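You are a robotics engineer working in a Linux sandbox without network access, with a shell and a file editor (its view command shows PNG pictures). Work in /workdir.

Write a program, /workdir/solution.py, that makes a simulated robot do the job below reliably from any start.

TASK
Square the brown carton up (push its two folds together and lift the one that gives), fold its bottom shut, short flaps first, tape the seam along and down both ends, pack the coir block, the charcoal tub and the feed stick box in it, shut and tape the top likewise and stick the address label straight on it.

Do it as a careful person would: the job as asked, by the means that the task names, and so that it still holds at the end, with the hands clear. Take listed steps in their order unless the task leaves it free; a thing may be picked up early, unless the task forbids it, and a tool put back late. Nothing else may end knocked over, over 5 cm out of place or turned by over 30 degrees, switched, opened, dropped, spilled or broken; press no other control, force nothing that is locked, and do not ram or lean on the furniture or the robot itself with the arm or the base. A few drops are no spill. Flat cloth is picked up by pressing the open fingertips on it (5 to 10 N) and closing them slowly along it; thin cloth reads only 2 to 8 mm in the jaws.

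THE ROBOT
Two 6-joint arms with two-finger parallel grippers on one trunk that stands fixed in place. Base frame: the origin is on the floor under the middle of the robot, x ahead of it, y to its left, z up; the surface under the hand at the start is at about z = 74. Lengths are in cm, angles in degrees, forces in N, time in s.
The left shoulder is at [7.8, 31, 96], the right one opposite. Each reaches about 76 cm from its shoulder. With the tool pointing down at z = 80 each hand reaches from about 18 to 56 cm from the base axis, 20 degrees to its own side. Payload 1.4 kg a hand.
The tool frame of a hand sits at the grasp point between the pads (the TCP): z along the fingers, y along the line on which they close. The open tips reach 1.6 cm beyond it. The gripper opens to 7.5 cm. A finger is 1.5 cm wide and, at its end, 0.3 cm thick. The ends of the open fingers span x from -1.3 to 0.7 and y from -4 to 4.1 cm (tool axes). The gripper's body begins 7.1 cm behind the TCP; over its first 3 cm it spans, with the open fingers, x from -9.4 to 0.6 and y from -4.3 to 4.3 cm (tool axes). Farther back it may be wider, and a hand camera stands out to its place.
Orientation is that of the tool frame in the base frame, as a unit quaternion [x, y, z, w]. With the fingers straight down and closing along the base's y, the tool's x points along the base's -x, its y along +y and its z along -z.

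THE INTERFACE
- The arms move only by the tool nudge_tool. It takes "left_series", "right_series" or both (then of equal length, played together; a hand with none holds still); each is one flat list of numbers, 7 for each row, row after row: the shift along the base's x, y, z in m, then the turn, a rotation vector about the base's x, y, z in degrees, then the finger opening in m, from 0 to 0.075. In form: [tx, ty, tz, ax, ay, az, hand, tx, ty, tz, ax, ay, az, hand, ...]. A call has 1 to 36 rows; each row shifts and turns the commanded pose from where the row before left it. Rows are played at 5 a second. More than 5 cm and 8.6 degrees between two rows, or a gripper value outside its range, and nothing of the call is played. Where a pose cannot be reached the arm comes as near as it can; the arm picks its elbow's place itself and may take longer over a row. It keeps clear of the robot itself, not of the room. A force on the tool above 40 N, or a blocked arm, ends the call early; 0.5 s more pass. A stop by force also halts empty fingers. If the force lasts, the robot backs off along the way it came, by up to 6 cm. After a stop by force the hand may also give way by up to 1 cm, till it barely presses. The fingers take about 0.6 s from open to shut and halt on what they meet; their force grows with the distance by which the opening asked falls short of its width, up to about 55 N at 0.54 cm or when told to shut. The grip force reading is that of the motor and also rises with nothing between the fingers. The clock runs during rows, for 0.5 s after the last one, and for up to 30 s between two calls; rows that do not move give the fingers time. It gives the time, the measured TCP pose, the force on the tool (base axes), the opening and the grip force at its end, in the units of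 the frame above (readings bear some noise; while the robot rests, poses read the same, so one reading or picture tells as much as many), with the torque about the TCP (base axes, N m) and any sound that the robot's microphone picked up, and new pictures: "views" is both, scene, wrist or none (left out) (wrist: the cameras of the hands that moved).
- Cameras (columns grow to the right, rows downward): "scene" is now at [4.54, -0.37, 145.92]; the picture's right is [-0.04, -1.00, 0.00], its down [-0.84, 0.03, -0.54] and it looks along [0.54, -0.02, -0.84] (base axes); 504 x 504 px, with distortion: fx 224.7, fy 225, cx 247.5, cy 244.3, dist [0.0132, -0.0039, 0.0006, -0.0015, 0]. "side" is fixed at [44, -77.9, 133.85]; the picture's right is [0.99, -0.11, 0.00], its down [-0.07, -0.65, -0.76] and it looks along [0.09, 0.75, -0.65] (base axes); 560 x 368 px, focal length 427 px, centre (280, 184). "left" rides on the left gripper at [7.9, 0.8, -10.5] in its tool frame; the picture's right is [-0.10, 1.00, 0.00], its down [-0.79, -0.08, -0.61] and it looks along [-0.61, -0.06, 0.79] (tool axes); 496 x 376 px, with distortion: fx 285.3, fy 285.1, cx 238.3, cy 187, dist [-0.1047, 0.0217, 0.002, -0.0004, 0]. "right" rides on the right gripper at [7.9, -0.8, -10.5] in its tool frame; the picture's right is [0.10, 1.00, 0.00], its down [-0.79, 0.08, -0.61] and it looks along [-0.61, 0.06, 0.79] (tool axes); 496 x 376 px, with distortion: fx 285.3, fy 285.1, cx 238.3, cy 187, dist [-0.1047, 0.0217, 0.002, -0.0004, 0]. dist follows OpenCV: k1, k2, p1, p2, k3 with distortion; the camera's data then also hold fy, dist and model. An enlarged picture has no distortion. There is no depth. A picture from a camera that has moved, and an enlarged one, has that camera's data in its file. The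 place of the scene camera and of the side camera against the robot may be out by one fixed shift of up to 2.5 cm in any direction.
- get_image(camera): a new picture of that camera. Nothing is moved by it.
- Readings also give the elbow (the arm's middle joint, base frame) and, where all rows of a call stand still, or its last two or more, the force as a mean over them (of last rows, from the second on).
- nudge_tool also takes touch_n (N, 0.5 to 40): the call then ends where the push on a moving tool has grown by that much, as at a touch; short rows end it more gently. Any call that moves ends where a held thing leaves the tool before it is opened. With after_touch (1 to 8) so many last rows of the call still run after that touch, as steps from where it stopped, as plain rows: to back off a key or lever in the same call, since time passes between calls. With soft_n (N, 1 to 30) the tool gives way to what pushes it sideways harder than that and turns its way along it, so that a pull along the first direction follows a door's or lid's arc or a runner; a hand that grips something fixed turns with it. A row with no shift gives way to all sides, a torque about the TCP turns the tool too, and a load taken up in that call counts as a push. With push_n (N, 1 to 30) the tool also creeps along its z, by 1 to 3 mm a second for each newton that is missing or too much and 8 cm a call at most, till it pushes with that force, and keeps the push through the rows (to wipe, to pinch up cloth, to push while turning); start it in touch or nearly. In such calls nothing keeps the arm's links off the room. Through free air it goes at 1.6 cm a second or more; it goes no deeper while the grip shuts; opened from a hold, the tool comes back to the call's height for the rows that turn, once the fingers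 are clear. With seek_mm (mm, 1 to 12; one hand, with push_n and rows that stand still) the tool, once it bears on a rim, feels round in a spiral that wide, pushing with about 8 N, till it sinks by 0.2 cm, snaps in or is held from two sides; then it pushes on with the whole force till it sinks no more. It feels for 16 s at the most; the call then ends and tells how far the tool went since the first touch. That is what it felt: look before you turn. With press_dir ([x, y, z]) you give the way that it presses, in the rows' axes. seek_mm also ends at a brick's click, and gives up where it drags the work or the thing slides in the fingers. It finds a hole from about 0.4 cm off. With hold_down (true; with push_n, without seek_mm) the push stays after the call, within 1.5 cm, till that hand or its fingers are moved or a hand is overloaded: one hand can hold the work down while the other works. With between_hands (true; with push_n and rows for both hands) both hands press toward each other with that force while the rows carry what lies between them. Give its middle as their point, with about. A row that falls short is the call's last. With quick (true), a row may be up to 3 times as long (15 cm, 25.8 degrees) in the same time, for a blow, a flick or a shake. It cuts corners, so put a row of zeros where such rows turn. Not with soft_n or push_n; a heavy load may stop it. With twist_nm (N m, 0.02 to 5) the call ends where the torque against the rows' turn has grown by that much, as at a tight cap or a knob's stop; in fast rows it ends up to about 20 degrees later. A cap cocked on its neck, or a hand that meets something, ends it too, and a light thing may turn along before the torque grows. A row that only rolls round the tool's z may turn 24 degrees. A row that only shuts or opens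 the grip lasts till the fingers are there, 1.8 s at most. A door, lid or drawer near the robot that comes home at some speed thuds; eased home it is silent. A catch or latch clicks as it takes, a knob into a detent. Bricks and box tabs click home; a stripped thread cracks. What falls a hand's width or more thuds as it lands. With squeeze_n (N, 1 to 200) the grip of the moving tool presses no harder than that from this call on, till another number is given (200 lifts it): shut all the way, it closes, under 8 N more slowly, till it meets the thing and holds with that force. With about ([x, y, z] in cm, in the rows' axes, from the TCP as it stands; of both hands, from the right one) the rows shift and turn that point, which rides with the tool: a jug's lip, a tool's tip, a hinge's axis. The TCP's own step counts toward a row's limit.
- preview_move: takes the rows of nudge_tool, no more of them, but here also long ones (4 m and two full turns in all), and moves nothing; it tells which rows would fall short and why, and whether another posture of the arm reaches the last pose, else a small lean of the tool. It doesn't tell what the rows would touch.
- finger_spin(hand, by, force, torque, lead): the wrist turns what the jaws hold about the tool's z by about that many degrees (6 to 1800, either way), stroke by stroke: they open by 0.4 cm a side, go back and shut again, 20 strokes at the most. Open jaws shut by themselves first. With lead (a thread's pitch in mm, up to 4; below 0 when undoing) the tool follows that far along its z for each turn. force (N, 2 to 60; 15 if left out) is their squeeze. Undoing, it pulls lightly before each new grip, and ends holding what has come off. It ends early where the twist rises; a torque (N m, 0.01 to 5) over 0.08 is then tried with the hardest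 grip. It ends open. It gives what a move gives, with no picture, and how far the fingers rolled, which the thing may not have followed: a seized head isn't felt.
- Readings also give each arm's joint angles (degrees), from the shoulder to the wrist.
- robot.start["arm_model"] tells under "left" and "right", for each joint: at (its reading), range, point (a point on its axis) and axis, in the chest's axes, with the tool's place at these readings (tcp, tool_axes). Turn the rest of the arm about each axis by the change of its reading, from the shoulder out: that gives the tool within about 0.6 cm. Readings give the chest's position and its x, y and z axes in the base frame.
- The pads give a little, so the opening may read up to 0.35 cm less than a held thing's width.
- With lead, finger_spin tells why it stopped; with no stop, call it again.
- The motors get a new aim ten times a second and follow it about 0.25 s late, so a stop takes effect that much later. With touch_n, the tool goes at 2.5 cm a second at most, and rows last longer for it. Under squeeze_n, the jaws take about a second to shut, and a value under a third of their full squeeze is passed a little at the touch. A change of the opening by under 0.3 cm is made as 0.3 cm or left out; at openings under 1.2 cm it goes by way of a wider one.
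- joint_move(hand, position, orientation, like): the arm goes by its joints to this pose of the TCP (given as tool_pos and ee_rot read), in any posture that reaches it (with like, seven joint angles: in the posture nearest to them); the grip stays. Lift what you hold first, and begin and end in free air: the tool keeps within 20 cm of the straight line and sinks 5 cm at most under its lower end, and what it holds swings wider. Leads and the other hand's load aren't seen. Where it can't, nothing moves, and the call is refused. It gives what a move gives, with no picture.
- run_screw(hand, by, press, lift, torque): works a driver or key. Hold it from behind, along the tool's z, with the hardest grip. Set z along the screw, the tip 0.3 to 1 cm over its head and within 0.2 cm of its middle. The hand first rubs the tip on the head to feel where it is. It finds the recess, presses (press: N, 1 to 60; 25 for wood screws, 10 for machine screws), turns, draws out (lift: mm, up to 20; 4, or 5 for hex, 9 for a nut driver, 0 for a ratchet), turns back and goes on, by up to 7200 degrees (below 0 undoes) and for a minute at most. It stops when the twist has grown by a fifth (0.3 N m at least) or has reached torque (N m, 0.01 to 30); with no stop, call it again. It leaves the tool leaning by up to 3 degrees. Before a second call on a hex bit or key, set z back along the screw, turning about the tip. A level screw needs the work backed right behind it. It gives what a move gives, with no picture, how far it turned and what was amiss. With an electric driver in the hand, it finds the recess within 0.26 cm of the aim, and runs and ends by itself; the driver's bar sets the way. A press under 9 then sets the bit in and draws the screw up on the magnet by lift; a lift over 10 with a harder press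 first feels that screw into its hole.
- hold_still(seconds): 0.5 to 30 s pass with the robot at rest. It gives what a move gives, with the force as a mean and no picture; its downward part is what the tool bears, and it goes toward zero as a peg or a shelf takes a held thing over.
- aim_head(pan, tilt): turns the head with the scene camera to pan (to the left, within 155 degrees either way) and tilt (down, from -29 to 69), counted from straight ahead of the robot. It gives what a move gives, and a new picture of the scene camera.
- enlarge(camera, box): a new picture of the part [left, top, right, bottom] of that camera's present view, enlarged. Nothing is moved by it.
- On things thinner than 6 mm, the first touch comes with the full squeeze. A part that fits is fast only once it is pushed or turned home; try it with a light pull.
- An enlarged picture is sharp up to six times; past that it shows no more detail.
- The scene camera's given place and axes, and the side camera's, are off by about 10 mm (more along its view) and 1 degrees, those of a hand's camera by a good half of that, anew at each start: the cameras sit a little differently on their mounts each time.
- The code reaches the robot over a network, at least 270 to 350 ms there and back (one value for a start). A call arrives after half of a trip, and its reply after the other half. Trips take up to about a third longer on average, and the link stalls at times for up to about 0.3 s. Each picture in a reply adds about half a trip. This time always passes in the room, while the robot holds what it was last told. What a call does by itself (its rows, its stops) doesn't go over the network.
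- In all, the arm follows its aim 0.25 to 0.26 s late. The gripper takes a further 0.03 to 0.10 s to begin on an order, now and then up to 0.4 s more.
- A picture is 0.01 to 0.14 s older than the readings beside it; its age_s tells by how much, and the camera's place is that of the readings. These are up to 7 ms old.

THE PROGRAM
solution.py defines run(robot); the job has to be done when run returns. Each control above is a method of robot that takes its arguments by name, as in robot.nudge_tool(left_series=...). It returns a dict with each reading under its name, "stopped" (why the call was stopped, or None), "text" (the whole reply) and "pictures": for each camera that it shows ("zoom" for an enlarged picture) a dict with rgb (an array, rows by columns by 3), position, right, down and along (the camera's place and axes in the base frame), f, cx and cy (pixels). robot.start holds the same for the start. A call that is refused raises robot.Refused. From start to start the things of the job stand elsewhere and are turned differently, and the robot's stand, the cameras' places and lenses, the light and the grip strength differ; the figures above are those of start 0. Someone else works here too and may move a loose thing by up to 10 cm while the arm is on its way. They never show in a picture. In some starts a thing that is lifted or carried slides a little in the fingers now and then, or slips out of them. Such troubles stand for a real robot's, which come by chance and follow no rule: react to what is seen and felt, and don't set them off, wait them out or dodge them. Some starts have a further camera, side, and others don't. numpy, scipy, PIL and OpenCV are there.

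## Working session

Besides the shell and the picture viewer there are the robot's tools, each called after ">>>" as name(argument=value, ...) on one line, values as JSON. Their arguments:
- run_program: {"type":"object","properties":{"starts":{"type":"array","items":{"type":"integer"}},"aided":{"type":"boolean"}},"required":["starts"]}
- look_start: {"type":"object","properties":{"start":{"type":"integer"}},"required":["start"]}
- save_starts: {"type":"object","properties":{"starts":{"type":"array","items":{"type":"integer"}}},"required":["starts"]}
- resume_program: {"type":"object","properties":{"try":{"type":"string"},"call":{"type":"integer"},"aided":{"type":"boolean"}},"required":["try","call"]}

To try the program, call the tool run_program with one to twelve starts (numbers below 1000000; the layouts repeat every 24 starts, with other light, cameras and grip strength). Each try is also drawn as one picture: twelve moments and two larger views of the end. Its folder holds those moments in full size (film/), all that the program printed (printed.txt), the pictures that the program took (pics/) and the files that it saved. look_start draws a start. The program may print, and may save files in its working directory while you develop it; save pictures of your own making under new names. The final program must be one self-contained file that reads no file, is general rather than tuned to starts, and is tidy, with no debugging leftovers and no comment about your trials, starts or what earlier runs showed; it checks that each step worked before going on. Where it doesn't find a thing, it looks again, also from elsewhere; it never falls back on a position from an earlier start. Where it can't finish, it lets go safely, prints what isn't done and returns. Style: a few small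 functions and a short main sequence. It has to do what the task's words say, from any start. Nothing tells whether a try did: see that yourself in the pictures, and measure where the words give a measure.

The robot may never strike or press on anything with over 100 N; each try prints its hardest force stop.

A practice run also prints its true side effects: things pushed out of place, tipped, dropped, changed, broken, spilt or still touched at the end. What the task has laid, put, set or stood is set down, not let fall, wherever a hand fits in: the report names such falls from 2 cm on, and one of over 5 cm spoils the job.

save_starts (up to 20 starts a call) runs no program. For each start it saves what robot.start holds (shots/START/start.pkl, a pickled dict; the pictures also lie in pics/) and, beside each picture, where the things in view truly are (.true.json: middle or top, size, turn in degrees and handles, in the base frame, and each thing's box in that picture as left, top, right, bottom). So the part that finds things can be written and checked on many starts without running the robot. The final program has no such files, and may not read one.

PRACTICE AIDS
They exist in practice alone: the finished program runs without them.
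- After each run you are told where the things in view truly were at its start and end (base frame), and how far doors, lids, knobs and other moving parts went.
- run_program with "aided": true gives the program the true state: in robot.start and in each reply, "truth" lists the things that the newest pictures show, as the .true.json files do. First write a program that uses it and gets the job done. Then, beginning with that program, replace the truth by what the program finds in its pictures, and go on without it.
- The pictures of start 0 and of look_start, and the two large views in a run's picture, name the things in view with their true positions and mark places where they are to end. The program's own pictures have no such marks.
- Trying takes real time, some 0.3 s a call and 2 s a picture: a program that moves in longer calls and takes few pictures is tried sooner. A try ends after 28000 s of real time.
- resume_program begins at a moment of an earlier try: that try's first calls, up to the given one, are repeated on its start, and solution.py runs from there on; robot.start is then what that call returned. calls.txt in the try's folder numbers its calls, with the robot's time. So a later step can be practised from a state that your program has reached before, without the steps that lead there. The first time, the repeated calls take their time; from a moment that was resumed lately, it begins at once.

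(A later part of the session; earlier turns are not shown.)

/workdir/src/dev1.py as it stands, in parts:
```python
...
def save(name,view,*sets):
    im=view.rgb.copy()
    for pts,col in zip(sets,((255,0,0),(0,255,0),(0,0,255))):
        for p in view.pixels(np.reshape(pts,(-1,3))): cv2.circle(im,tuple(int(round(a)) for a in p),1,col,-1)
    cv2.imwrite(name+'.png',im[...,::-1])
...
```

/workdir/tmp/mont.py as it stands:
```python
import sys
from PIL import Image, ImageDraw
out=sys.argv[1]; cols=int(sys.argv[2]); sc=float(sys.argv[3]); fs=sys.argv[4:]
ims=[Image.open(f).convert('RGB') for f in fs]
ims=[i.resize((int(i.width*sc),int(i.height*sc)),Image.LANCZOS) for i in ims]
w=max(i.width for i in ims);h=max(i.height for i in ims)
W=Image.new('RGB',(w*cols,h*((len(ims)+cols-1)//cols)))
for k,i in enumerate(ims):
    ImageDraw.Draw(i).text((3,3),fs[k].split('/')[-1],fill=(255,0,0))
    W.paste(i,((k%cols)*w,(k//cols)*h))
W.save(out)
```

View /workdir/runs/067_start0/film.png

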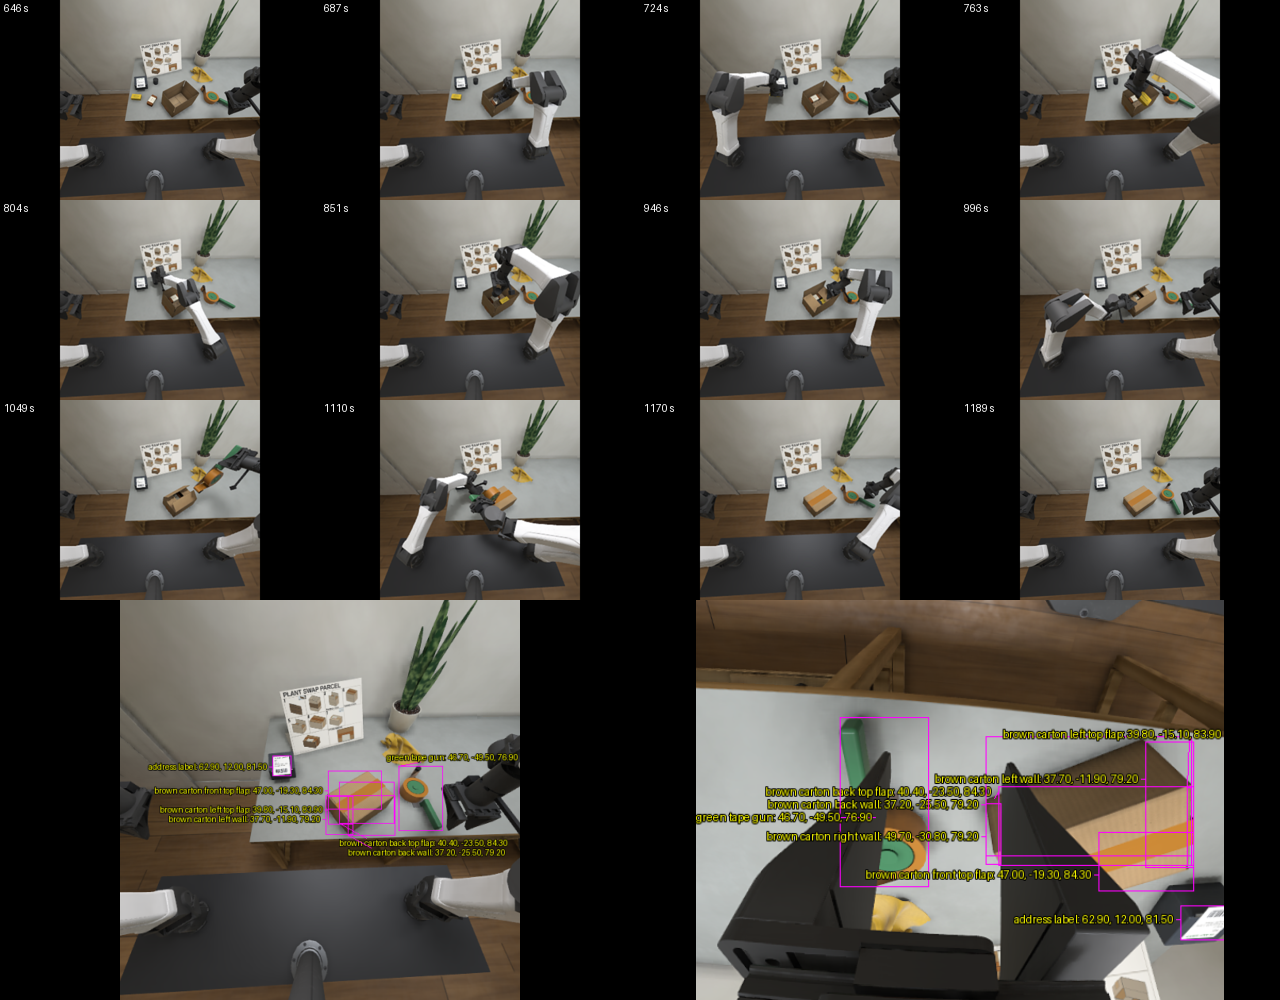

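```bash
cd /workdir && head -60 runs/067_start0/printed.txt && ls runs/067_start0 runs/067_start0/film runs/067_start0/pics | head -80
```

```text
   > push a flap in [(array([ 0.4, -0.5, -0.8]), array([-0.8, -0.6, -0. ]))] room 2.0 0s
   > push a flap in [(array([ 0. ,  0.6, -0.8]), array([-0.8, -0.5, -0.3]))] room 2.0 0s
push l t1016 pos [ 44.86 -18.8   87.01] lag [ 0.79 -0.69  1.46] [-2.4 -2.9  1. ] F [-1.7  4.7  5.2] w 0.0 
push r t1016 pos [ 41.75 -24.54  85.88] lag [-0.57 -0.22  0.27] [ 0.2  0.6 -0.6] F [-0.1 -2.9  8.8] w 0.0 
    carton [ 43.5 -21.1  30.9 269.9] roll -0 z -0.2 ang 89.8 bb=90 fb=90 lb=90 rb=90 bt=90 ft=76 lt=90 rt=90
push l t1019 pos [ 46.35 -16.88  90.41] lag [-0.07 -0.17  0.1 ] [-0.1 -0.7  0.5] F [-2.8  2.5 -0.7] w 0.0 
push r t1019 pos [ 39.52 -25.82  90.13] lag [-0.44 -0.09 -0.23] [ 0.1 -0.2 -0.3] F [-1.  -0.5  0.3] w 0.0 
    carton [ 43.5 -21.1  31.  269.9] roll 0 z -0.2 ang 89.8 bb=90 fb=90 lb=90 rb=90 bt=48 ft=40 lt=87 rt=87
    carton [ 43.5 -21.1  31.  269.9] roll 0 z -0.2 ang 89.8 bb=90 fb=90 lb=90 rb=90 bt=48 ft=40 lt=87 rt=87
-- tpress done, call 398, t 1019
   > hold the flaps [35, 1] room 1.3 0s
    carton [ 43.5 -21.1  31.  270. ] roll 0 z -0.2 ang 89.8 bb=90 fb=90 lb=90 rb=90 bt=90 ft=90 lt=90 rt=90
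wall roller [ -0.09 -12.28  -2.76] lean -25 F [-1. -4. -6.] L [-0.36  9.93 -1.35] [-0.  3. 25.]  ['heard: rip, snap, rip']
up -1.8 roller [ -0.11 -12.32  -2.03] lean -25 F [ 0. -3. -6.] L [-0.36  9.93 -1.35] [-1.  3. 25.]  []
up -1.1 roller [ -0.14 -12.33  -1.37] lean -25 F [ 0. -4. -6.] L [-0.36  9.93 -1.35] [ 0.  3. 25.]  []
up -0.4 roller [ -0.04 -12.33  -0.64] lean -25 F [-1. -3. -5.] L [-0.36  9.93 -1.35] [ 0.  3. 25.]  []
up 0.3 roller [ -0.02 -11.49   0.77] lean -27 F [ 1. -6. -3.] L [-0.37  9.92 -1.35] [-0.  4. 26.]  ['heard: rip']
up 1.0 roller [-0.72 -9.53  1.74] lean -31 F [ 1. -1. -5.] L [-0.36  9.92 -1.35] [-0.  4. 25.]  []
   > hold the carton [(array([-0.2, -0.7, -0.7]), array([-0.2, -0.6,  0.7])), 7] room 1.1 0s
hold2 roller [-0.45  0.82  0.51] lean -1 F [ 0. -2.  5.] L [ 5.63  8.53 -0.56] [ 1.  3. 16.]  []
    carton [ 43.5 -21.1  31.  270. ] roll 0 z -0.2 ang 89.8 bb=90 fb=90 lb=90 rb=90 bt=90 ft=90 lt=90 rt=90
top roller [-0.41  8.82  0.48] lean 44 F [-1. -1.  2.] L [ 5.62  8.53 -0.55] [ 2.  3. 16.]  ['heard: rip, rip, rip, rip']
on 9.2 roller [-0.36  9.61  0.48] lean 44 F [ 0. -2.  1.] L [ 5.62  8.53 -0.55] [ 2.  3. 16.]  ['heard: rip']
on 9.9 roller [-0.26 10.36  0.53] lean 44 F [-2. -2.  1.] L [ 5.61  8.54 -0.55] [ 2.  3. 17.]  []
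on 10.6 roller [-0.32 11.    0.49] lean 44 F [-1. -2.  1.] L [ 5.61  8.54 -0.55] [ 1.  3. 16.]  []
on 11.3 roller [-0.5  12.86 -0.74] lean 41 F [-1. -1. -4.] L [ 5.61  8.53 -0.55] [ 3.  3. 16.]  []
down roller [ 0.16 12.35 -5.37] lean 44 F [-0.  4. -3.] L [ 5.6   8.52 -0.55] [ 3.  3. 17.]  ['heard: rip']
cut roller [ 0.32 12.27 -5.12] lean 34 F [ 1.  6. -5.] L [ 5.52  8.37 -0.54] [ 2.  1. 15.]  ['heard: snap']
off roller [-0.12 16.19  2.81] lean 35 F [ 1.  1. -6.] L [ 5.53  8.38 -0.55] [ 1.  2. 16.]  []
  gun want [ 45.7 -54.8  74. ] 50 is [46.3, -55.0, 76.9] 50.0 0
    carton [ 43.7 -21.4  32.3 270.5] roll -0 z -0.3 ang 89.8 bb=90 fb=90 lb=90 rb=90 bt=90 ft=90 lt=90 rt=90
-- ttape done, call 442, t 1165
   > move the tape gun [0, 1] room 1.8 0s
  gun want [ 46.9 -49.   74. ] 5 is [46.7, -49.5, 76.9] 4.0 0
-- ghome done, call 452, t 1188
runs/067_start0:
calls.txt
ck_ghome.pkl
ck_tpress.pkl
ck_ttape.pkl
film
film.png
pics
printed.txt
solution.py

runs/067_start0/film:
00_646s.png
01_687s.png
02_724s.png
03_763s.png
04_804s.png
05_851s.png
06_946s.png
07_996s.png
08_1049s.png
09_1110s.png
10_1170s.png
11_1189s.png

runs/067_start0/pics:
451_zoom.json
451_zoom.png
456_zoom.json
456_zoom.png
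457_zoom.json
457_zoom.png
459_zoom.json
459_zoom.png
460_zoom.json
460_zoom.png
461_zoom.json
461_zoom.png
462_zoom.json
462_zoom.png
474_zoom.json
474_zoom.png
475_zoom.json
475_zoom.png
487_zoom.json
487_zoom.png
488_zoom.json
488_zoom.png
505_zoom.json
505_zoom.png
507_zoom.json
507_zoom.png
508_zoom.json
508_zoom.png
518_zoom.json
518_zoom.png
```

```bash
cd /workdir && cat tmp/last.sh && python tmp/mont.py tmp/a.png 4 0.6 runs/067_start0/pics/*_zoom.png && cat src/k_tape.py
```

```text
#!/bin/bash
# usage: last.sh cols scale [n last pics]
R=$(ls -d /workdir/runs/* | tail -1); cd $R/pics
python3 /workdir/tmp/mont.py /workdir/tmp/a.png $1 $2 $(ls *.png | grep -v ^000 | grep -E "${4:-zoom}" | tail -${3:-12})
echo $R; tail -1 $R/calls.txt


# ---------------------------------------------------------------- the tape gun

ROLL, ROLLER, GUN_WEIGHT, GUN_MIDDLE = vec(3.75, 0.95, 2.9), vec(14.2, -5.1, 3), 4.5, vec(2.5, 0, 2.7)
GUN_BALLS = np.array([(*(ROLL + 2.9 * heading(a)), 2.9) for a in range(0, 360, 45)]
                     + [(x, -1.7, 3, 1.6) for x in (-14, -11.5, -9, -6.5, -4)]
                     + [(14.2, -5.1, z, 1.25) for z in (1.2, 3, 4.6)] + [(12.5, -3, z, 0.8) for z in (0.8, 3, 5)])
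GUN_BOXES = ([(Pose(ROLL, rot(Z, a)), vec(5, 2.1, 2.9)) for a in (0, 45, 90, 135)]
             + [(Pose((-8.75, -1.7, 3)), vec(6.55, 1.1, 1.6)), (Pose((13.5, -4.3, 2.9)), vec(2, 2, 2.9))])


def gun_grip(tilt, along, side):
    """The tool pose on the gun's handle; side is 1 with the hand's camera towards the roll, else -1."""
    return Pose((along, -1.7, 2.6), tool_axes(vec(sin(tilt), 0, -cos(tilt)), X * side))


TAPING_GRIP = gun_grip(10, -4.8, 1)


def expect_gun(job, pose):
    job.gun = pose
    job.space.things["gun"] = [(pose @ box, half) for box, half in GUN_BOXES]


def grip_rooms(job, gun, grip):
    """The margins of the open right hand on the lying gun and above it."""
    boxes = job.space.boxes(["gun"], [(gun @ box, half) for box, half in GUN_BOXES[:4]])
    yield job.space.room("right", gun @ grip, boxes, 5) + 1
    yield job.space.room("right", gun @ grip + Z * 8, boxes, 5)
    yield job.space.boxes(["gun", "table"]).gaps(carried(gun, GUN_BALLS)).min() - 2


def take_gun(job, grip):
    rig, space = job.rig, job.space
    space.travel("right", job.gun @ grip + Z * 8, width=5)
    rig.move({"right": job.gun @ grip}, speed=1.5, rest=1)
    rig.set_grip("right", SHUT)
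    job.gun_grip = grip
    del space.things["gun"]
    space.loads["right"] = carried(grip.inverse(), GUN_BALLS)
    rig.move({"right": rig.aim("right") + Z * 4}, speed=1.5)


def leave_gun(job, place):
    rig, space = job.rig, job.space
    space.travel("right", place @ job.gun_grip + Z * 4, speed=3)
    rig.move({"right": place @ job.gun_grip + Z * 0.2}, speed=0.7, rest=2)
    rig.set_grip("right", 5)
    rig.move({"right": place @ job.gun_grip + Z * 8}, speed=2)
    space.loads["right"] = np.zeros((0, 4))
    expect_gun(job, place)
    see_gun(job)


def move_gun(job, places):
    """Carries the gun to the first of these places that can be reached."""
    grips = [gun_grip(tilt, along, -1) for along in (-5, -6.5) for tilt in range(10, 51, 10)]
    options = list(product(range(len(places)), range(len(grips))))
    place, grip = job.space.best(options, lambda o: chain(grip_rooms(job, job.gun, grips[o[1]]),
                                                          grip_rooms(job, places[o[0]], grips[o[1]])),
                                 "move the tape gun", lambda o: o[0] / 50 + o[1] / 20, enough=1.5)
    take_gun(job, grips[grip])
    leave_gun(job, places[place])


def lay_gun_ready(job):
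    """Turns the gun on the table so that the hand can take it the way round that taping needs."""
    roll = job.gun @ ROLL
    places = [placed(vec(x, y, roll[2]), rot(Z, yaw), ROLL) for yaw in (50, 60, 70)
              for x in np.arange(job.edge + 15, roll[0] + 1, 3) for y in roll[1] + vec(-3, 0, 3, 6)]
    places = [place for place in places if min(grip_rooms(job, place, TAPING_GRIP)) > 1.5]
    move_gun(job, sorted(places, key=lambda place: norm(place @ ROLL - (48, -52, 77)) + bearing(place.axes[:, 0]) / 5))


# ---------------------------------------------------------------- taping

def seam_frame(carton, end):
    """The middle of the shut end's outer face, with y along the seam to the left and z up."""
    middle = carton.middle() + carton.pose.axes[:, 0] * end * (HEIGHT / 2 + CARD)
    return level(*middle[:2], carton.stance()[2], middle[2])


def gun_pose(job, seam, along, height, lean):
    """The tool pose that puts the roller there, the handle leaning ahead of it."""
    down, ahead = seam.axes @ vec(0, -sin(lean), -cos(lean)), seam.axes @ vec(0, cos(lean), -sin(lean))
    return placed(seam @ vec(0, along, height), np.column_stack([down, -ahead, cross(ahead, down)]), ROLLER) @ job.gun_grip


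def roll_along(job, seam, points, speed=0.8):
    """Leads the roller through points: along, height, lean, and its push along and upwards."""
    held = job.gun_grip.inverse()
    poses = [job.press("right", job.press("right", gun_pose(job, seam, *point[:3]), Z * GUN_WEIGHT, held @ GUN_MIDDLE),
                       seam.axes @ vec(0, *point[3:]), held @ ROLLER) for point in points]
    return job.rig.move({"right": poses}, speed=speed, rest=2)


def roller_place(job, seam):
    return seam.inverse() @ (job.rig.pose("right") @ (job.gun_grip.inverse() @ ROLLER))


def tape_first_end(job, seam):
    """Rolls the tape up the first wall till the roller is felt to slip over the edge; gives the seam as felt."""
    roll_along(job, seam, [(-14, -5.5, -25, 0, 0), (-12.5, -5.5, -25, 5, 0), (-12.5, -2.5, -25, 5, 0)])
    wall = roller_place(job, seam)[1]
    gs(job,'wall')
    for height in np.arange(-1.8, 4, 0.7):
        roll_along(job, seam, [(-12.5, height, -25, 4, 0)])
        gs(job,'up %.1f'%height)
        if roller_place(job, seam)[1] > wall + 1.2:
            seam += Z * (height - 0.5)
            roll_along(job, seam, [(-9, 1.2, -15, 1, -8), (-6, 1.2, 0, 1, -10), (0, 1.2, 0, 1, -10)])
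            return seam
    raise Failed("the tape gun did not get over the first edge")


def tape_last_end(job, seam):
    """Rolls on till the roller is felt to drop off the edge, then down the last wall."""
    roll_along(job, seam, [(4, 1.2, 20, 1, -10), (8.5, 1.2, 45, 1, -6)])
    top = roller_place(job, seam)[2]
    gs(job,'top')
    for along in np.arange(9.2, 16, 0.7):
        roll_along(job, seam, [(along, 1.2, 45, 1, -6)])
        gs(job,'on %.1f'%along)
        if roller_place(job, seam)[2] < top - 0.8:
            along += 0.8
            roll_along(job, seam, [(along, -1.5, 45, -1, 0), (along, -2, 45, -4.5, 0), (along, -5.3, 45, -4.5, 0)])
            gs(job,'down')
            return along
    raise Failed("the tape gun did not get over the last edge")


def cut_tape(job, seam, along):
    """Tilts the gun till its blade meets the wall, and takes it away."""
    for lean in (35, 25, 15):
        roll_along(job, seam, [(along, -5.3, lean, -4.5, 0)])
        gs(job,'cut')
        if "snap" in job.rig.state["text"]:
            break
    roll_along(job, seam, [(along + 3, -5.3, lean, 0, 0), (along + 4, 3, lean, 0, 0)], 1.5)
    gs(job,'off')


def hold_flaps(job, seam, end):
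    """The open left hand presses both long flaps shut ahead of the gun."""
    space, shut = job.space, job.around(job.carton.changed(flaps={(wall, end): 90 for wall in LONG}))
    gun = space.balls("right", gun_pose(job, seam, 0, 1.2, 0))

    def pose(o, height):
        return touching(seam @ vec(0, 8.5, height), seam.axes @ tool_axes(-Z * cos(o[0]) - Y * sin(o[0]), Y * o[1]), Z, OPEN)

    def rooms(o):
        yield space.room("left", pose(o, 0), shut, OPEN, gun, (pose(o, 0) @ TIP, 6))
        yield space.room("left", pose(o, 6.5), space.boxes(), OPEN)
    choice = space.best(product(range(10, 70, 5), (1, -1)), rooms, "hold the flaps", lambda o: abs(o[0] - 35) / 30)
    space.travel("left", pose(choice, 6.5), width=OPEN)
    job.rig.move({"left": [job.press("left", pose(choice, height), -Z * 22 * max(0, 1 - height / 4.5))
                           for height in range(5, -1, -1)]}, speed=0.6, rest=3)
    job.expect(job.carton.changed(flaps={(wall, end): 90 for wall in LONG}))
    return pose(choice, 0)


def hold_carton(job, seam):
    """The left fingertips press on the far flap, clear of the gun's way over the last edge."""
    space, boxes = job.space, job.space.boxes()
    gun = np.vstack([space.balls("right", gun_pose(job, seam, *point))
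                     for point in ((0, 1.2, 0), (4, 1.2, 20), (8.5, 1.2, 45), (12.5, 0, 45), (12.5, -5.5, 45))])
    turns = [axes for axes in tool_turns(72, 12) if axes[:, 2] @ seam.axes[:, 0] < 0.1]
    pose = lambda o: touching(seam @ vec(5.6, o[1], 0), o[0], Z)
    choice = space.best(product(turns, (2, 7)), lambda o: [space.room("left", pose(o), boxes, SHUT, gun, (pose(o) @ TIP, 6))],
                        "hold the carton", lambda o: 2 + 2 * o[0][2, 2], enough=1.5)
    space.travel("left", pose(choice) + Z * 2.5, width=SHUT)
    job.rig.move({"left": [pose(choice), job.press("left", pose(choice), -Z * 22)]}, speed=0.6, rest=2)
    return pose(choice)


def lift_off(job, pose):
    job.rig.move({"left": [pose, pose + Z * 3]}, speed=1)


def tape_seam(job, end):
    job.park("left")
    take_gun(job, TAPING_GRIP)
    job.seam = seam = seam_frame(job.carton, end)
    job.space.travel("right", gun_pose(job, seam, -16, -5, -22))
    held = hold_flaps(job, seam, end)
    see_carton(job)
    job.seam = seam = seam_frame(job.carton, end)
    job.seam = seam = tape_first_end(job, seam)
    lift_off(job, held)
    held = hold_carton(job, seam)
    gs(job,'hold2'); see_carton(job)
    cut_tape(job, seam, tape_last_end(job, seam))
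    lift_off(job, held)
    job.park("left")
    leave_gun(job, job.gun)
```

View /workdir/tmp/a.png

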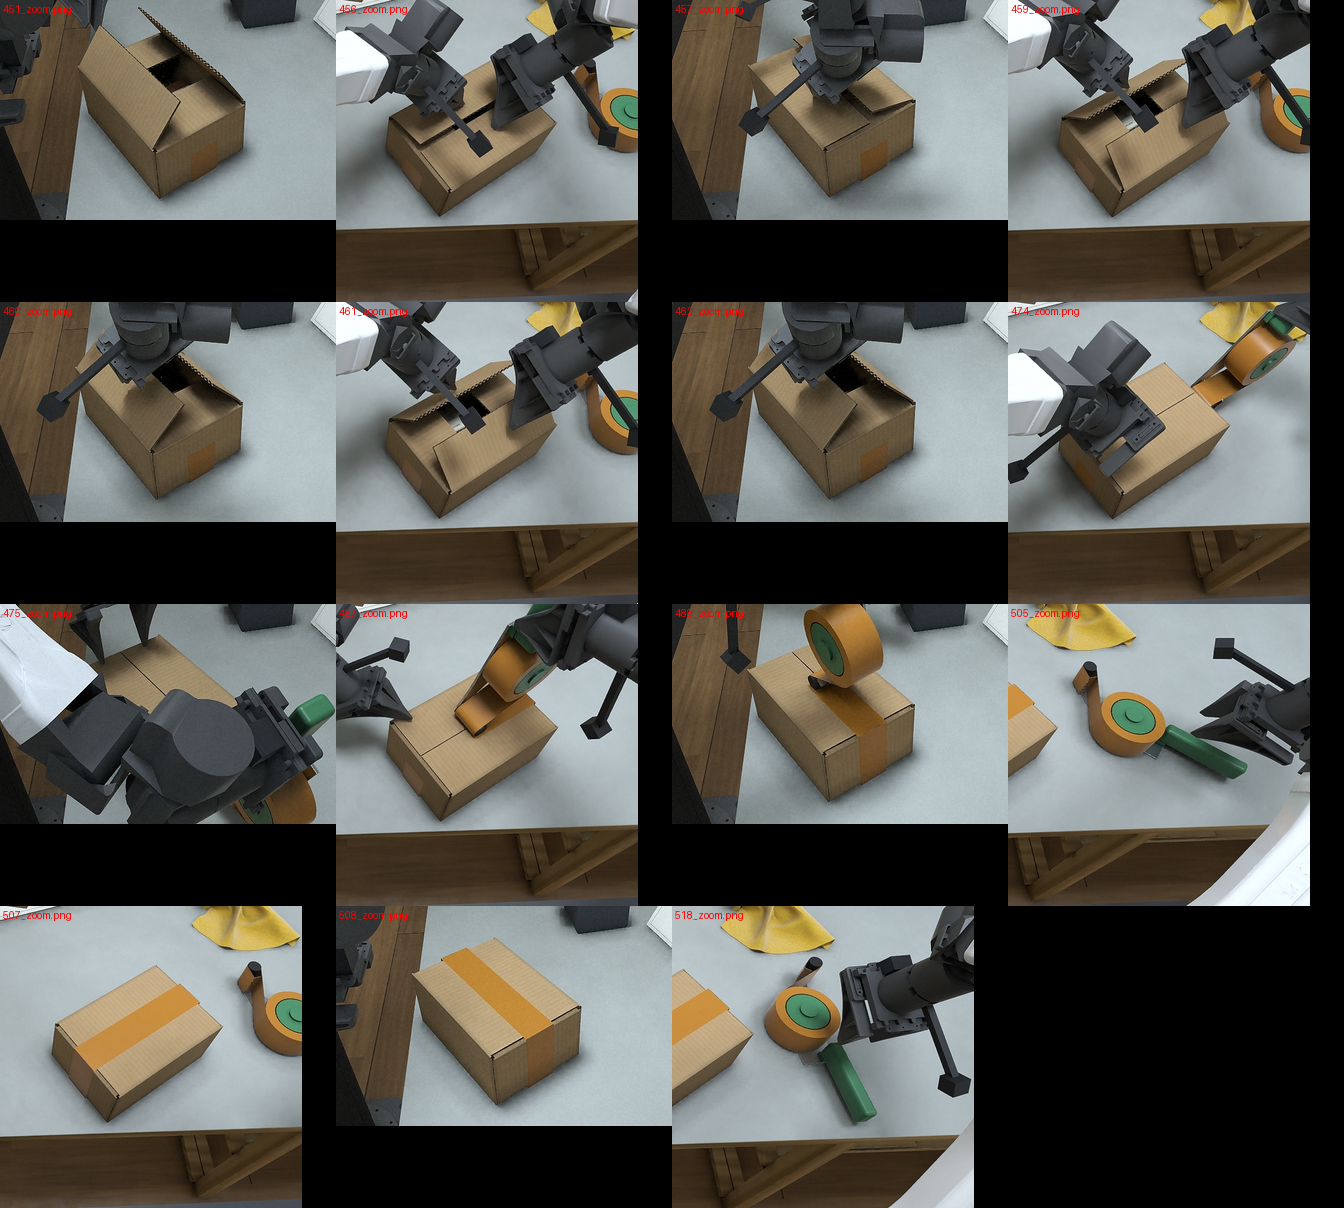

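```bash
cd /workdir && python - <<'E'
from PIL import Image
a=Image.open('runs/067_start0/pics/508_zoom.png');b=Image.open('runs/067_start0/pics/488_zoom.png');c=Image.open('runs/067_start0/pics/507_zoom.png');d=Image.open('runs/067_start0/pics/451_zoom.png')
print(a.size,c.size)
o=Image.new('RGB',(1400,500))
o.paste(a.crop((220,140,400,320)).resize((450,450),Image.BICUBIC),(0,0))
o.paste(d.crop((250,180,430,360)).resize((450,450),Image.BICUBIC),(460,0))
o.paste(c.crop((70,180,250,360)).resize((450,450),Image.BICUBIC),(920,0))
o.save('tmp/a.png')
E
grep -n "snap" runs/0[56]*/printed.txt | cut -c1-200
```

```text
(560, 368) (504, 504)
runs/053_start0/printed.txt:26:     heard: snap
runs/055_start0/printed.txt:18:     heard: snap
runs/059_start0/printed.txt:44:cut roller [ 0.03 11.45 -5.26] lean 36 F [ 1.  6. -4.] L [5.82 7.45 0.4 ] [-2.  1.  8.]  ['heard: snap']
runs/067_start0/printed.txt:13:wall roller [ -0.09 -12.28  -2.76] lean -25 F [-1. -4. -6.] L [-0.36  9.93 -1.35] [-0.  3. 25.]  ['heard: rip, snap, rip']
runs/067_start0/printed.txt:28:cut roller [ 0.32 12.27 -5.12] lean 34 F [ 1.  6. -5.] L [ 5.52  8.37 -0.54] [ 2.  1. 15.]  ['heard: snap']
```

View /workdir/tmp/a.png

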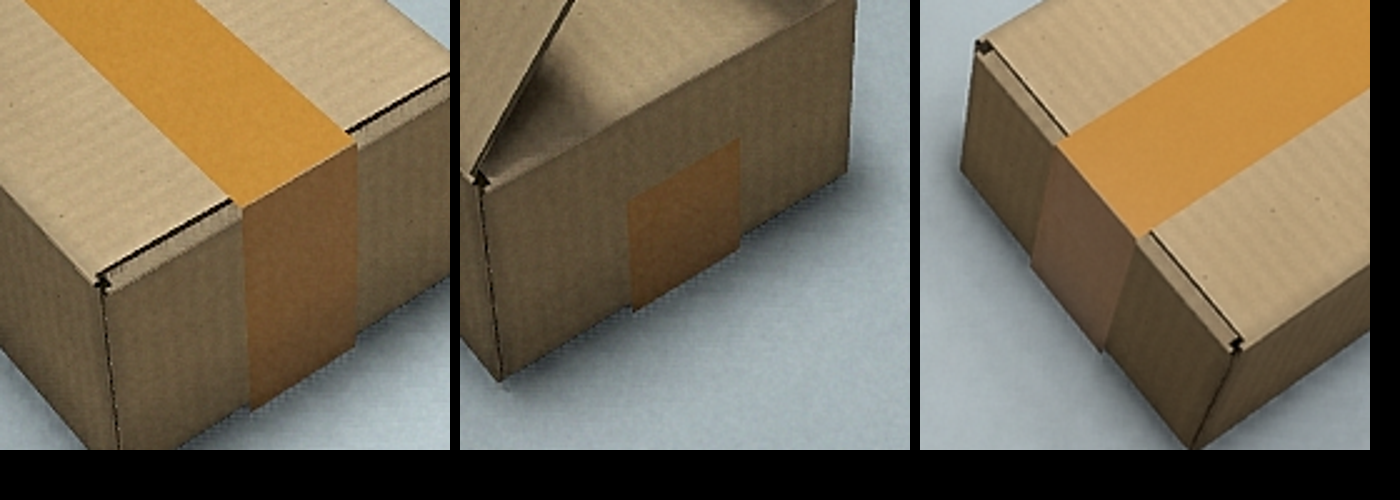

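```bash
cd /workdir && cat src/a_geo.py src/b_view.py src/c_rig.py
```

```text
import copy
from functools import partial
from itertools import chain, product, repeat

import cv2
import numpy as np
from scipy.ndimage import map_coordinates
from scipy.optimize import least_squares
from scipy.spatial.transform import Rotation

X, Y, Z = np.eye(3)
SIDE = {"left": 1.0, "right": -1.0}
TABLE = 74.0
OPEN, SHUT = 7.5, 0.0


class Failed(Exception):
    """A step did not work and could not be put right."""


# ---------------------------------------------------------------- geometry

def vec(*values):
    return np.array(values, float)


def norm(v):
    return float(np.linalg.norm(v))


def unit(v):
    return np.asarray(v, float) / norm(v)


def from_rotvec(degrees):
    return cv2.Rodrigues(np.radians(np.asarray(degrees, float)))[0]


def rotvec(matrix):
    return Rotation.from_matrix(matrix).as_rotvec(degrees=True)


def rot(axis, degrees):
    return from_rotvec(unit(axis) * degrees)


def sin(degrees):
    return np.sin(np.radians(degrees))


def cos(degrees):
    return np.cos(np.radians(degrees))


def heading(degrees):
    return vec(cos(degrees), sin(degrees), 0)


def bearing(v):
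    return float(np.degrees(np.arctan2(v[1], v[0])))


def wrap(degrees, period=360.0):
    return (degrees + period / 2) % period - period / 2


def cross(a, b):
    return vec(a[1] * b[2] - a[2] * b[1], a[2] * b[0] - a[0] * b[2], a[0] * b[1] - a[1] * b[0])


def tool_axes(along, camera_side):
    """Tool frame with its fingers along one direction and its camera towards another."""
    z = unit(along)
    x = unit(camera_side - z * np.dot(camera_side, z))
    return np.column_stack([x, cross(z, x), z])


class Pose:
    """A place and axes. pose @ other chains two poses, pose @ points carries points into the room."""

    def __init__(self, pos=(0, 0, 0), axes=np.eye(3)):
        self.pos, self.axes = np.array(pos, float), np.array(axes, float)

    def __matmul__(self, other):
        if isinstance(other, Pose):
            return Pose(self @ other.pos, self.axes @ other.axes)
        return self.pos + np.asarray(other, float) @ self.axes.T

    def __add__(self, shift):
        return Pose(self.pos + shift, self.axes)

    def __sub__(self, shift):
        return Pose(self.pos - shift, self.axes)

    def inverse(self):
        return Pose(-self.pos @ self.axes, self.axes.T)

    def turned(self, matrix, about):
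        return Pose(about + matrix @ (self.pos - about), matrix @ self.axes)

    def towards(self, other, part):
        turn = from_rotvec(rotvec(other.axes @ self.axes.T) * part)
        return Pose(self.pos + (other.pos - self.pos) * part, turn @ self.axes)

    def gap(self, other):
        return norm(other.pos - self.pos), norm(rotvec(other.axes @ self.axes.T))


def placed(point, axes, at):
    """The pose with these axes that puts its own point `at` on `point`."""
    return Pose(point - axes @ at, axes)


def level(x, y, yaw, z=TABLE):
    return Pose((x, y, z), rot(Z, yaw))


# ---------------------------------------------------------------- arm kinematics

JOINT_LOW = vec(-148, -88, 2, -88, -88, -118)
JOINT_HIGH = vec(148, 118, 175, 88, 88, 118)
STIFFNESS = vec(160, 260, 170, 16, 16, 10.5)  # N m per radian
WRIST_TO_TCP = vec(4.4, 0, 16.63)
UPPER, FORE, FORE_BEND, WRIST = 26.4, 25.22, 13.76, 7.4
TIP = vec(0.2, 0, 1.6)
DOWN = tool_axes(-Z, -X)


def arm_base(hand):
    return vec(6, 30 * SIDE[hand], 96)


def arm_links(hand, q):
    """Shoulder, elbow, wrist joint, wrist centre and the tool pose for joint angles."""
    out, side = heading(q[0]), heading(q[0] + 90)
    upper, fore, last = (out * sin(a) + Z * cos(a) for a in (q[1], q[1] + q[2] - FORE_BEND, sum(q[1:4])))
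    shoulder = arm_base(hand) + 2 * out
    elbow = shoulder + UPPER * upper
    joint = elbow + FORE * fore
    centre = joint + WRIST * last
    axes = np.column_stack([cross(side, last), side, last]) @ rot(X, q[4]) @ rot(Z, q[5])
    return shoulder, elbow, joint, centre, Pose(centre + axes @ WRIST_TO_TCP, axes)


def tool_pose(hand, q):
    return arm_links(hand, q)[4]


def joints_for(hand, pose):
    """Elbow-up joint angles for a tool pose, and how many degrees they keep from their limits."""
    centre = pose @ -WRIST_TO_TCP - arm_base(hand)
    out, side = heading(bearing(centre)), heading(bearing(centre) + 90)
    z = pose.axes[:, 2]
    swing = -np.degrees(np.arcsin(np.clip(z @ side, -1, 1)))
    pitch = wrap(np.degrees(np.arctan2(z @ out, z[2])) - 135) + 135
    last = out * sin(pitch) + Z * cos(pitch)
    unrolled = np.column_stack([cross(side, last), side, last]) @ rot(X, swing)
    roll = bearing(pose.axes[:, 0] @ unrolled)
    joint = centre - WRIST * last - 2 * out
    reach = norm(joint)
    bend = np.arccos(np.clip((reach ** 2 - UPPER ** 2 - FORE ** 2) / (2 * UPPER * FORE), -1, 1))
    lift = np.degrees(np.arctan2(joint @ out, joint[2])
                      - np.arctan2(FORE * np.sin(bend), UPPER + FORE * np.cos(bend)))
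    elbow = np.degrees(bend) + FORE_BEND
    q = vec(bearing(centre), lift, elbow, pitch - lift - elbow, swing, roll)
    return q, min((q - JOINT_LOW).min(), (JOINT_HIGH - q).min(), 4 * (UPPER + FORE - 0.5 - reach))


class Arm:
    """Converts between the poses that an arm's motors read and where its hand truly is."""

    def __init__(self, hand):
        self.hand = hand
        self.mount = np.zeros(3)
        self.set_errors(np.zeros(15))

    def set_errors(self, errors):
        self.errors, self.offsets = errors, errors[:6]
        self.base = Pose(errors[6:9]) @ Pose().turned(from_rotvec(errors[9:12]), arm_base(self.hand))
        self.camera_turn = from_rotvec(errors[12:15])

    def pose_at(self, q):
        return self.base @ tool_pose(self.hand, q + self.offsets)

    def joints(self, pose):
        q, margin = joints_for(self.hand, self.base.inverse() @ pose)
        q = q - self.offsets
        return q, min(margin, (q - JOINT_LOW).min(), (JOINT_HIGH - q).min())

    def true(self, reading):
        return self.pose_at(joints_for(self.hand, reading)[0])

    def reading(self, pose):
        return tool_pose(self.hand, self.joints(pose)[0])

    def pressing(self, pose, force, at=TIP):
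        """The pose to aim at so that the soft joints hold the tool at `pose`, its point `at` pushing with force."""
        q = self.joints(pose)[0]
        levers = np.array([self.pose_at(q + step) @ at - self.pose_at(q) @ at for step in 0.01 * np.eye(6)])
        return self.pose_at(q + np.degrees(np.degrees(levers @ force) / STIFFNESS))

    def camera(self, q, nominal):
        return self.pose_at(q) @ Pose(nominal.pos + self.mount, self.camera_turn @ nominal.axes)


# ---------------------------------------------------------------- pictures

class View:
    """A picture together with the camera that took it."""

    def __init__(self, picture):
        self.rgb = np.asarray(picture["rgb"])
        axes = np.column_stack([picture["right"], picture["down"], picture["along"]])
        self.camera = Pose(picture["position"], Rotation.from_matrix(axes).as_matrix())
        self.focal = vec(picture["f"], picture.get("fy", picture["f"]))
        self.centre = vec(picture["cx"], picture["cy"])
        self.dist = np.array(picture.get("dist", [0] * 5), float)
        self.size = vec(*self.rgb.shape[1::-1])

    def pixels(self, points):
        p = self.camera.inverse() @ points
        depth = np.maximum(p[..., 2], 0.5)
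        x, y = np.clip(p[..., 0] / depth, -1.6, 1.6), np.clip(p[..., 1] / depth, -1.6, 1.6)
        k1, k2, p1, p2, _ = self.dist
        r2 = x * x + y * y
        gain = 1 + k1 * r2 + k2 * r2 * r2
        return self.centre + self.focal * np.stack([x * gain + 2 * p1 * x * y + p2 * (r2 + 2 * x * x),
                                                    y * gain + p1 * (r2 + 2 * y * y) + 2 * p2 * x * y], -1)

    def rays(self, pixels):
        flat = (np.asarray(pixels, float).reshape(-1, 1, 2) - self.centre) / self.focal
        flat = cv2.undistortPoints(flat, np.eye(3), self.dist)[:, 0]
        rays = np.column_stack([flat, np.ones(len(flat))]) @ self.camera.axes.T
        return rays.reshape(np.shape(pixels)[:-1] + (3,))

    def on_plane(self, pixels, point, normal=Z):
        rays, eye = self.rays(pixels), self.camera.pos
        return eye + rays * (np.dot(point - eye, normal) / (rays @ normal))[..., None]

    def shows(self, pixels, border=2):
        return ((pixels > border) & (pixels < self.size - 1 - border)).all(-1)

    def warmth(self):
        """How much redder than blue each pixel is; card stands out from the table by this."""
        rgb = self.rgb.astype(np.float32)
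        return cv2.GaussianBlur((rgb[..., 0] - rgb[..., 2]) / (rgb.sum(2) + 10), (0, 0), 0.7)


def sample(image, pixels, order=1):
    return map_coordinates(image, [pixels[..., 1], pixels[..., 0]], order=order, mode="nearest")


class Edges:
    """Points along the straight edges of a thing, each with the way out of the thing."""

    def __init__(self, segments, spacing=0.5):
        rows = [(a + (b - a) * part, unit(b - a), out)
                for a, b, out in (np.array(s, float) for s in segments)
                for part in np.linspace(0, 1, max(2, int(norm(b - a) / spacing)))]
        self.points, self.along, self.out = (np.array(column) for column in zip(*rows))

    def in_view(self, view, pose):
        """The points' pixels and the outward normals of the edges there."""
        at = view.pixels(pose @ self.points)
        normal = (view.pixels(pose @ (self.points + 0.1 * self.along)) - at)[:, ::-1] * (1, -1)
        normal /= np.linalg.norm(normal, axis=1, keepdims=True) + 1e-9
        outward = ((view.pixels(pose @ (self.points + 0.1 * self.out)) - at) * normal).sum(1)
        return at, normal * np.sign(outward)[:, None]


class Match:
    """Where a picture shows the card's edges, looked for within `reach` pixels of where they should be."""

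    def __init__(self, view, edges, pose, reach, shift=(0, 0)):
        at, normal = edges.in_view(view, pose)
        at = at + shift
        steps = np.arange(-reach - 1.5, reach + 1.6, 0.5)
        lines = at[:, None] + normal[:, None] * steps[:, None]
        warmth = sample(view.warmth(), lines)
        dark = cv2.dilate((view.rgb.max(2) < 0.45 * np.percentile(view.rgb, 80)).astype(np.uint8), np.ones((5, 5)))
        hidden = (sample(dark, lines, 0) > 0) | ~view.shows(lines)
        drop = (warmth[:, :-4] - warmth[:, 4:]) * ~(hidden[:, :-4] | hidden[:, 4:])
        drop *= warmth[:, 4:] < 0.6 * warmth[:, :-4] + 0.02
        best = drop[:, 1:-1].argmax(1) + 1
        before, peak, after = (drop[np.arange(len(at)), best + k] for k in (-1, 0, 1))
        offset = steps[best + 2] + 0.25 * (before - after) / np.minimum(before - 2 * peak + after, -1e-6)
        found = (peak > 0.035) & (before > 0) & (after > 0)
        self.view, self.points = view, edges.points[found]
        self.pixels, self.normal = (at + normal * offset[:, None])[found], normal[found]

    def misfit(self, pose):
        return ((self.view.pixels(pose @ self.points) - self.pixels) * self.normal).sum(1)


def best_shift(view, edges, pose, reach):
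    """The shift in the picture that lays the most of these edges on edges of card."""
    at, normal = edges.in_view(view, pose)
    warmth = cv2.GaussianBlur(view.warmth(), (0, 0), 2.5)
    grid = np.arange(-reach, reach + 1, 3.0)
    shifts = np.stack(np.meshgrid(grid, grid), -1).reshape(-1, 1, 2)
    drop = sample(warmth, at + shifts - 7 * normal) - sample(warmth, at + shifts + 7 * normal)
    return shifts[(np.clip(drop, -0.15, 0.15) * view.shows(at + shifts)).sum(1).argmax(), 0]


def fingertips(pictures):
    """The pixels of the two open fingertips, from hand pictures with bright things behind them."""
    bright = np.percentile([p.max(2) for p in pictures], 75, axis=0).astype(np.float32)
    bright = cv2.resize(bright, None, fx=4, fy=4, interpolation=cv2.INTER_CUBIC)
    rows = len(bright)
    limit = (np.percentile(bright[rows * 2 // 3:], 20) + np.median(bright[rows // 4:rows // 2])) / 2
    mask = cv2.morphologyEx((bright < limit).astype(np.uint8), cv2.MORPH_OPEN, np.ones((5, 5)))
    mask[:rows * 3 // 10] = 0
    labels = cv2.connectedComponents(mask)[1]
    v, u = np.nonzero(labels == np.bincount(labels[rows * 3 // 4:].ravel())[1:].argmax() + 1)
    pixels = (np.column_stack([u, v]) + 0.5) / 4 - 0.5
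    tips = []
    for side in (-1, 1):
        half = pixels[(pixels[:, 0] - bright.shape[1] / 8) * side > 25]
        height = half @ vec(-0.3 * side, -1)
        tips.append(half[height > height.max() - 1].mean(0))
    return np.array(tips)


# ---------------------------------------------------------------- the robot

def hand_camera(hand):
    s = SIDE[hand]
    along, down = vec(-0.61, -0.06 * s, 0.79), vec(-0.79, -0.08 * s, -0.61)
    return Pose((7.9, 0.8 * s, -10.5), tool_axes(along, cross(down, along)))


class Rig:
    """The robot, moved and read in true room coordinates."""

    def __init__(self, robot):
        self.robot, self.state = robot, robot.start
        self.arms = {hand: Arm(hand) for hand in SIDE}
        self.sent = {hand: self.read(hand) for hand in SIDE}
        self.grip = {hand: OPEN for hand in SIDE}
        self.head = Pose()

    def read(self, hand, state=None):
        state = state or self.state
        return Pose(state[hand + "_tool_pos"], Rotation.from_quat(state[hand + "_ee_rot"]).as_matrix())

    def pose(self, hand):
        return self.arms[hand].true(self.read(hand))

    def aim(self, hand):
        return self.arms[hand].true(self.sent[hand])

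    def force(self, hand):
        return np.array(self.state[hand + "_wrist_force"])

    def width(self, hand):
        return self.state[hand + "_gripper_width"]

    def _steps(self, ways, grips, speed):
        """Cuts the hands' ways into rows of equal number, each a pose and an opening."""
        steps = {hand: [] for hand in ways}
        last = {hand: self.aim(hand) for hand in ways}
        for grip, *leg in zip(grips, *ways.values()):
            gaps = [last[hand].gap(pose) for hand, pose in zip(ways, leg)]
            count = int(max(max(length / speed, angle / min(7.0, 4 * speed)) for length, angle in gaps) + 0.999) or 1
            for hand, pose in zip(ways, leg):
                opening = self.grip[hand] if grip is None else grip
                steps[hand] += [(last[hand].towards(pose, (k + 1) / count), opening) for k in range(count)]
                last[hand] = pose
        return steps

    def _rows(self, hand, steps):
        rows = []
        for pose, self.grip[hand] in steps:
            last, new = self.sent[hand], self.arms[hand].reading(pose)
            rows += [*(new.pos - last.pos) / 100, *rotvec(new.axes @ last.axes.T), self.grip[hand] / 100]
            self.sent[hand] = new
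        return [float(value) for value in rows]

    def move(self, ways, speed=3.0, grip=None, rest=0, **options):
        """Moves hands along {hand: pose or poses}, speed cm a row; tells whether they went all the way."""
        ways = {hand: [way] if isinstance(way, Pose) else list(way) for hand, way in ways.items()}
        steps = self._steps(ways, grip if np.ndim(grip) else repeat(grip), speed)
        steps = {hand: rows + rows[-1:] * rest for hand, rows in steps.items()}
        for first in range(0, len(next(iter(steps.values()))), 36):
            series = {hand + "_series": self._rows(hand, rows[first:first + 36]) for hand, rows in steps.items()}
            self.state = self.robot.nudge_tool(**series, **options)
            if self.state["stopped"] or "out of reach" in self.state["text"]:
                self.sent.update({hand: self.read(hand) for hand in (SIDE if self.state["stopped"] else ways)})
                return False
        return True

    def set_grip(self, hand, width, **options):
        self.move({hand: self.aim(hand)}, grip=width, rest=1, **options)
        return self.width(hand)

    def joint_way(self, hand, start, goal):
        arm = self.arms[hand]
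        a, b = arm.joints(start)[0], arm.joints(goal)[0]
        return [arm.pose_at(a + (b - a) * part) for part in np.linspace(0, 1, int(abs(b - a).max() / 6) + 2)[1:]]

    def _view(self, camera, reply, name):
        view = View(reply["pictures"][name])
        if camera in SIDE:
            reading = self.read(camera)
            view.q, view.nominal = joints_for(camera, reading)[0], reading.inverse() @ view.camera
        else:
            view.nominal = view.camera
        view.source = camera
        return self.locate(view)

    def locate(self, view):
        """Gives a view its camera's true pose."""
        known = view.source in SIDE
        view.camera = self.arms[view.source].camera(view.q, view.nominal) if known else self.head @ view.nominal
        return view

    def look(self, camera):
        return self._view(camera, self.robot.get_image(camera=camera), camera)

    def zoom(self, points, camera="scene"):
        """An enlarged picture round these points."""
        whole = self._view(camera, self.robot.start, camera)
        if camera in SIDE:
            whole.nominal = hand_camera(camera)
            self.locate(whole)
        pixels = whole.pixels(points)
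        low, high = pixels.min(0), pixels.max(0)
        half = whole.size * min(0.5, max(((high - low) / whole.size).max() / 2, 0.06))
        middle = np.clip((low + high) / 2, half, whole.size - half)
        box = [float(value) for value in (*(middle - half), *(middle + half))]
        return self._view(camera, self.robot.enlarge(camera=camera, box=box), "zoom")
```

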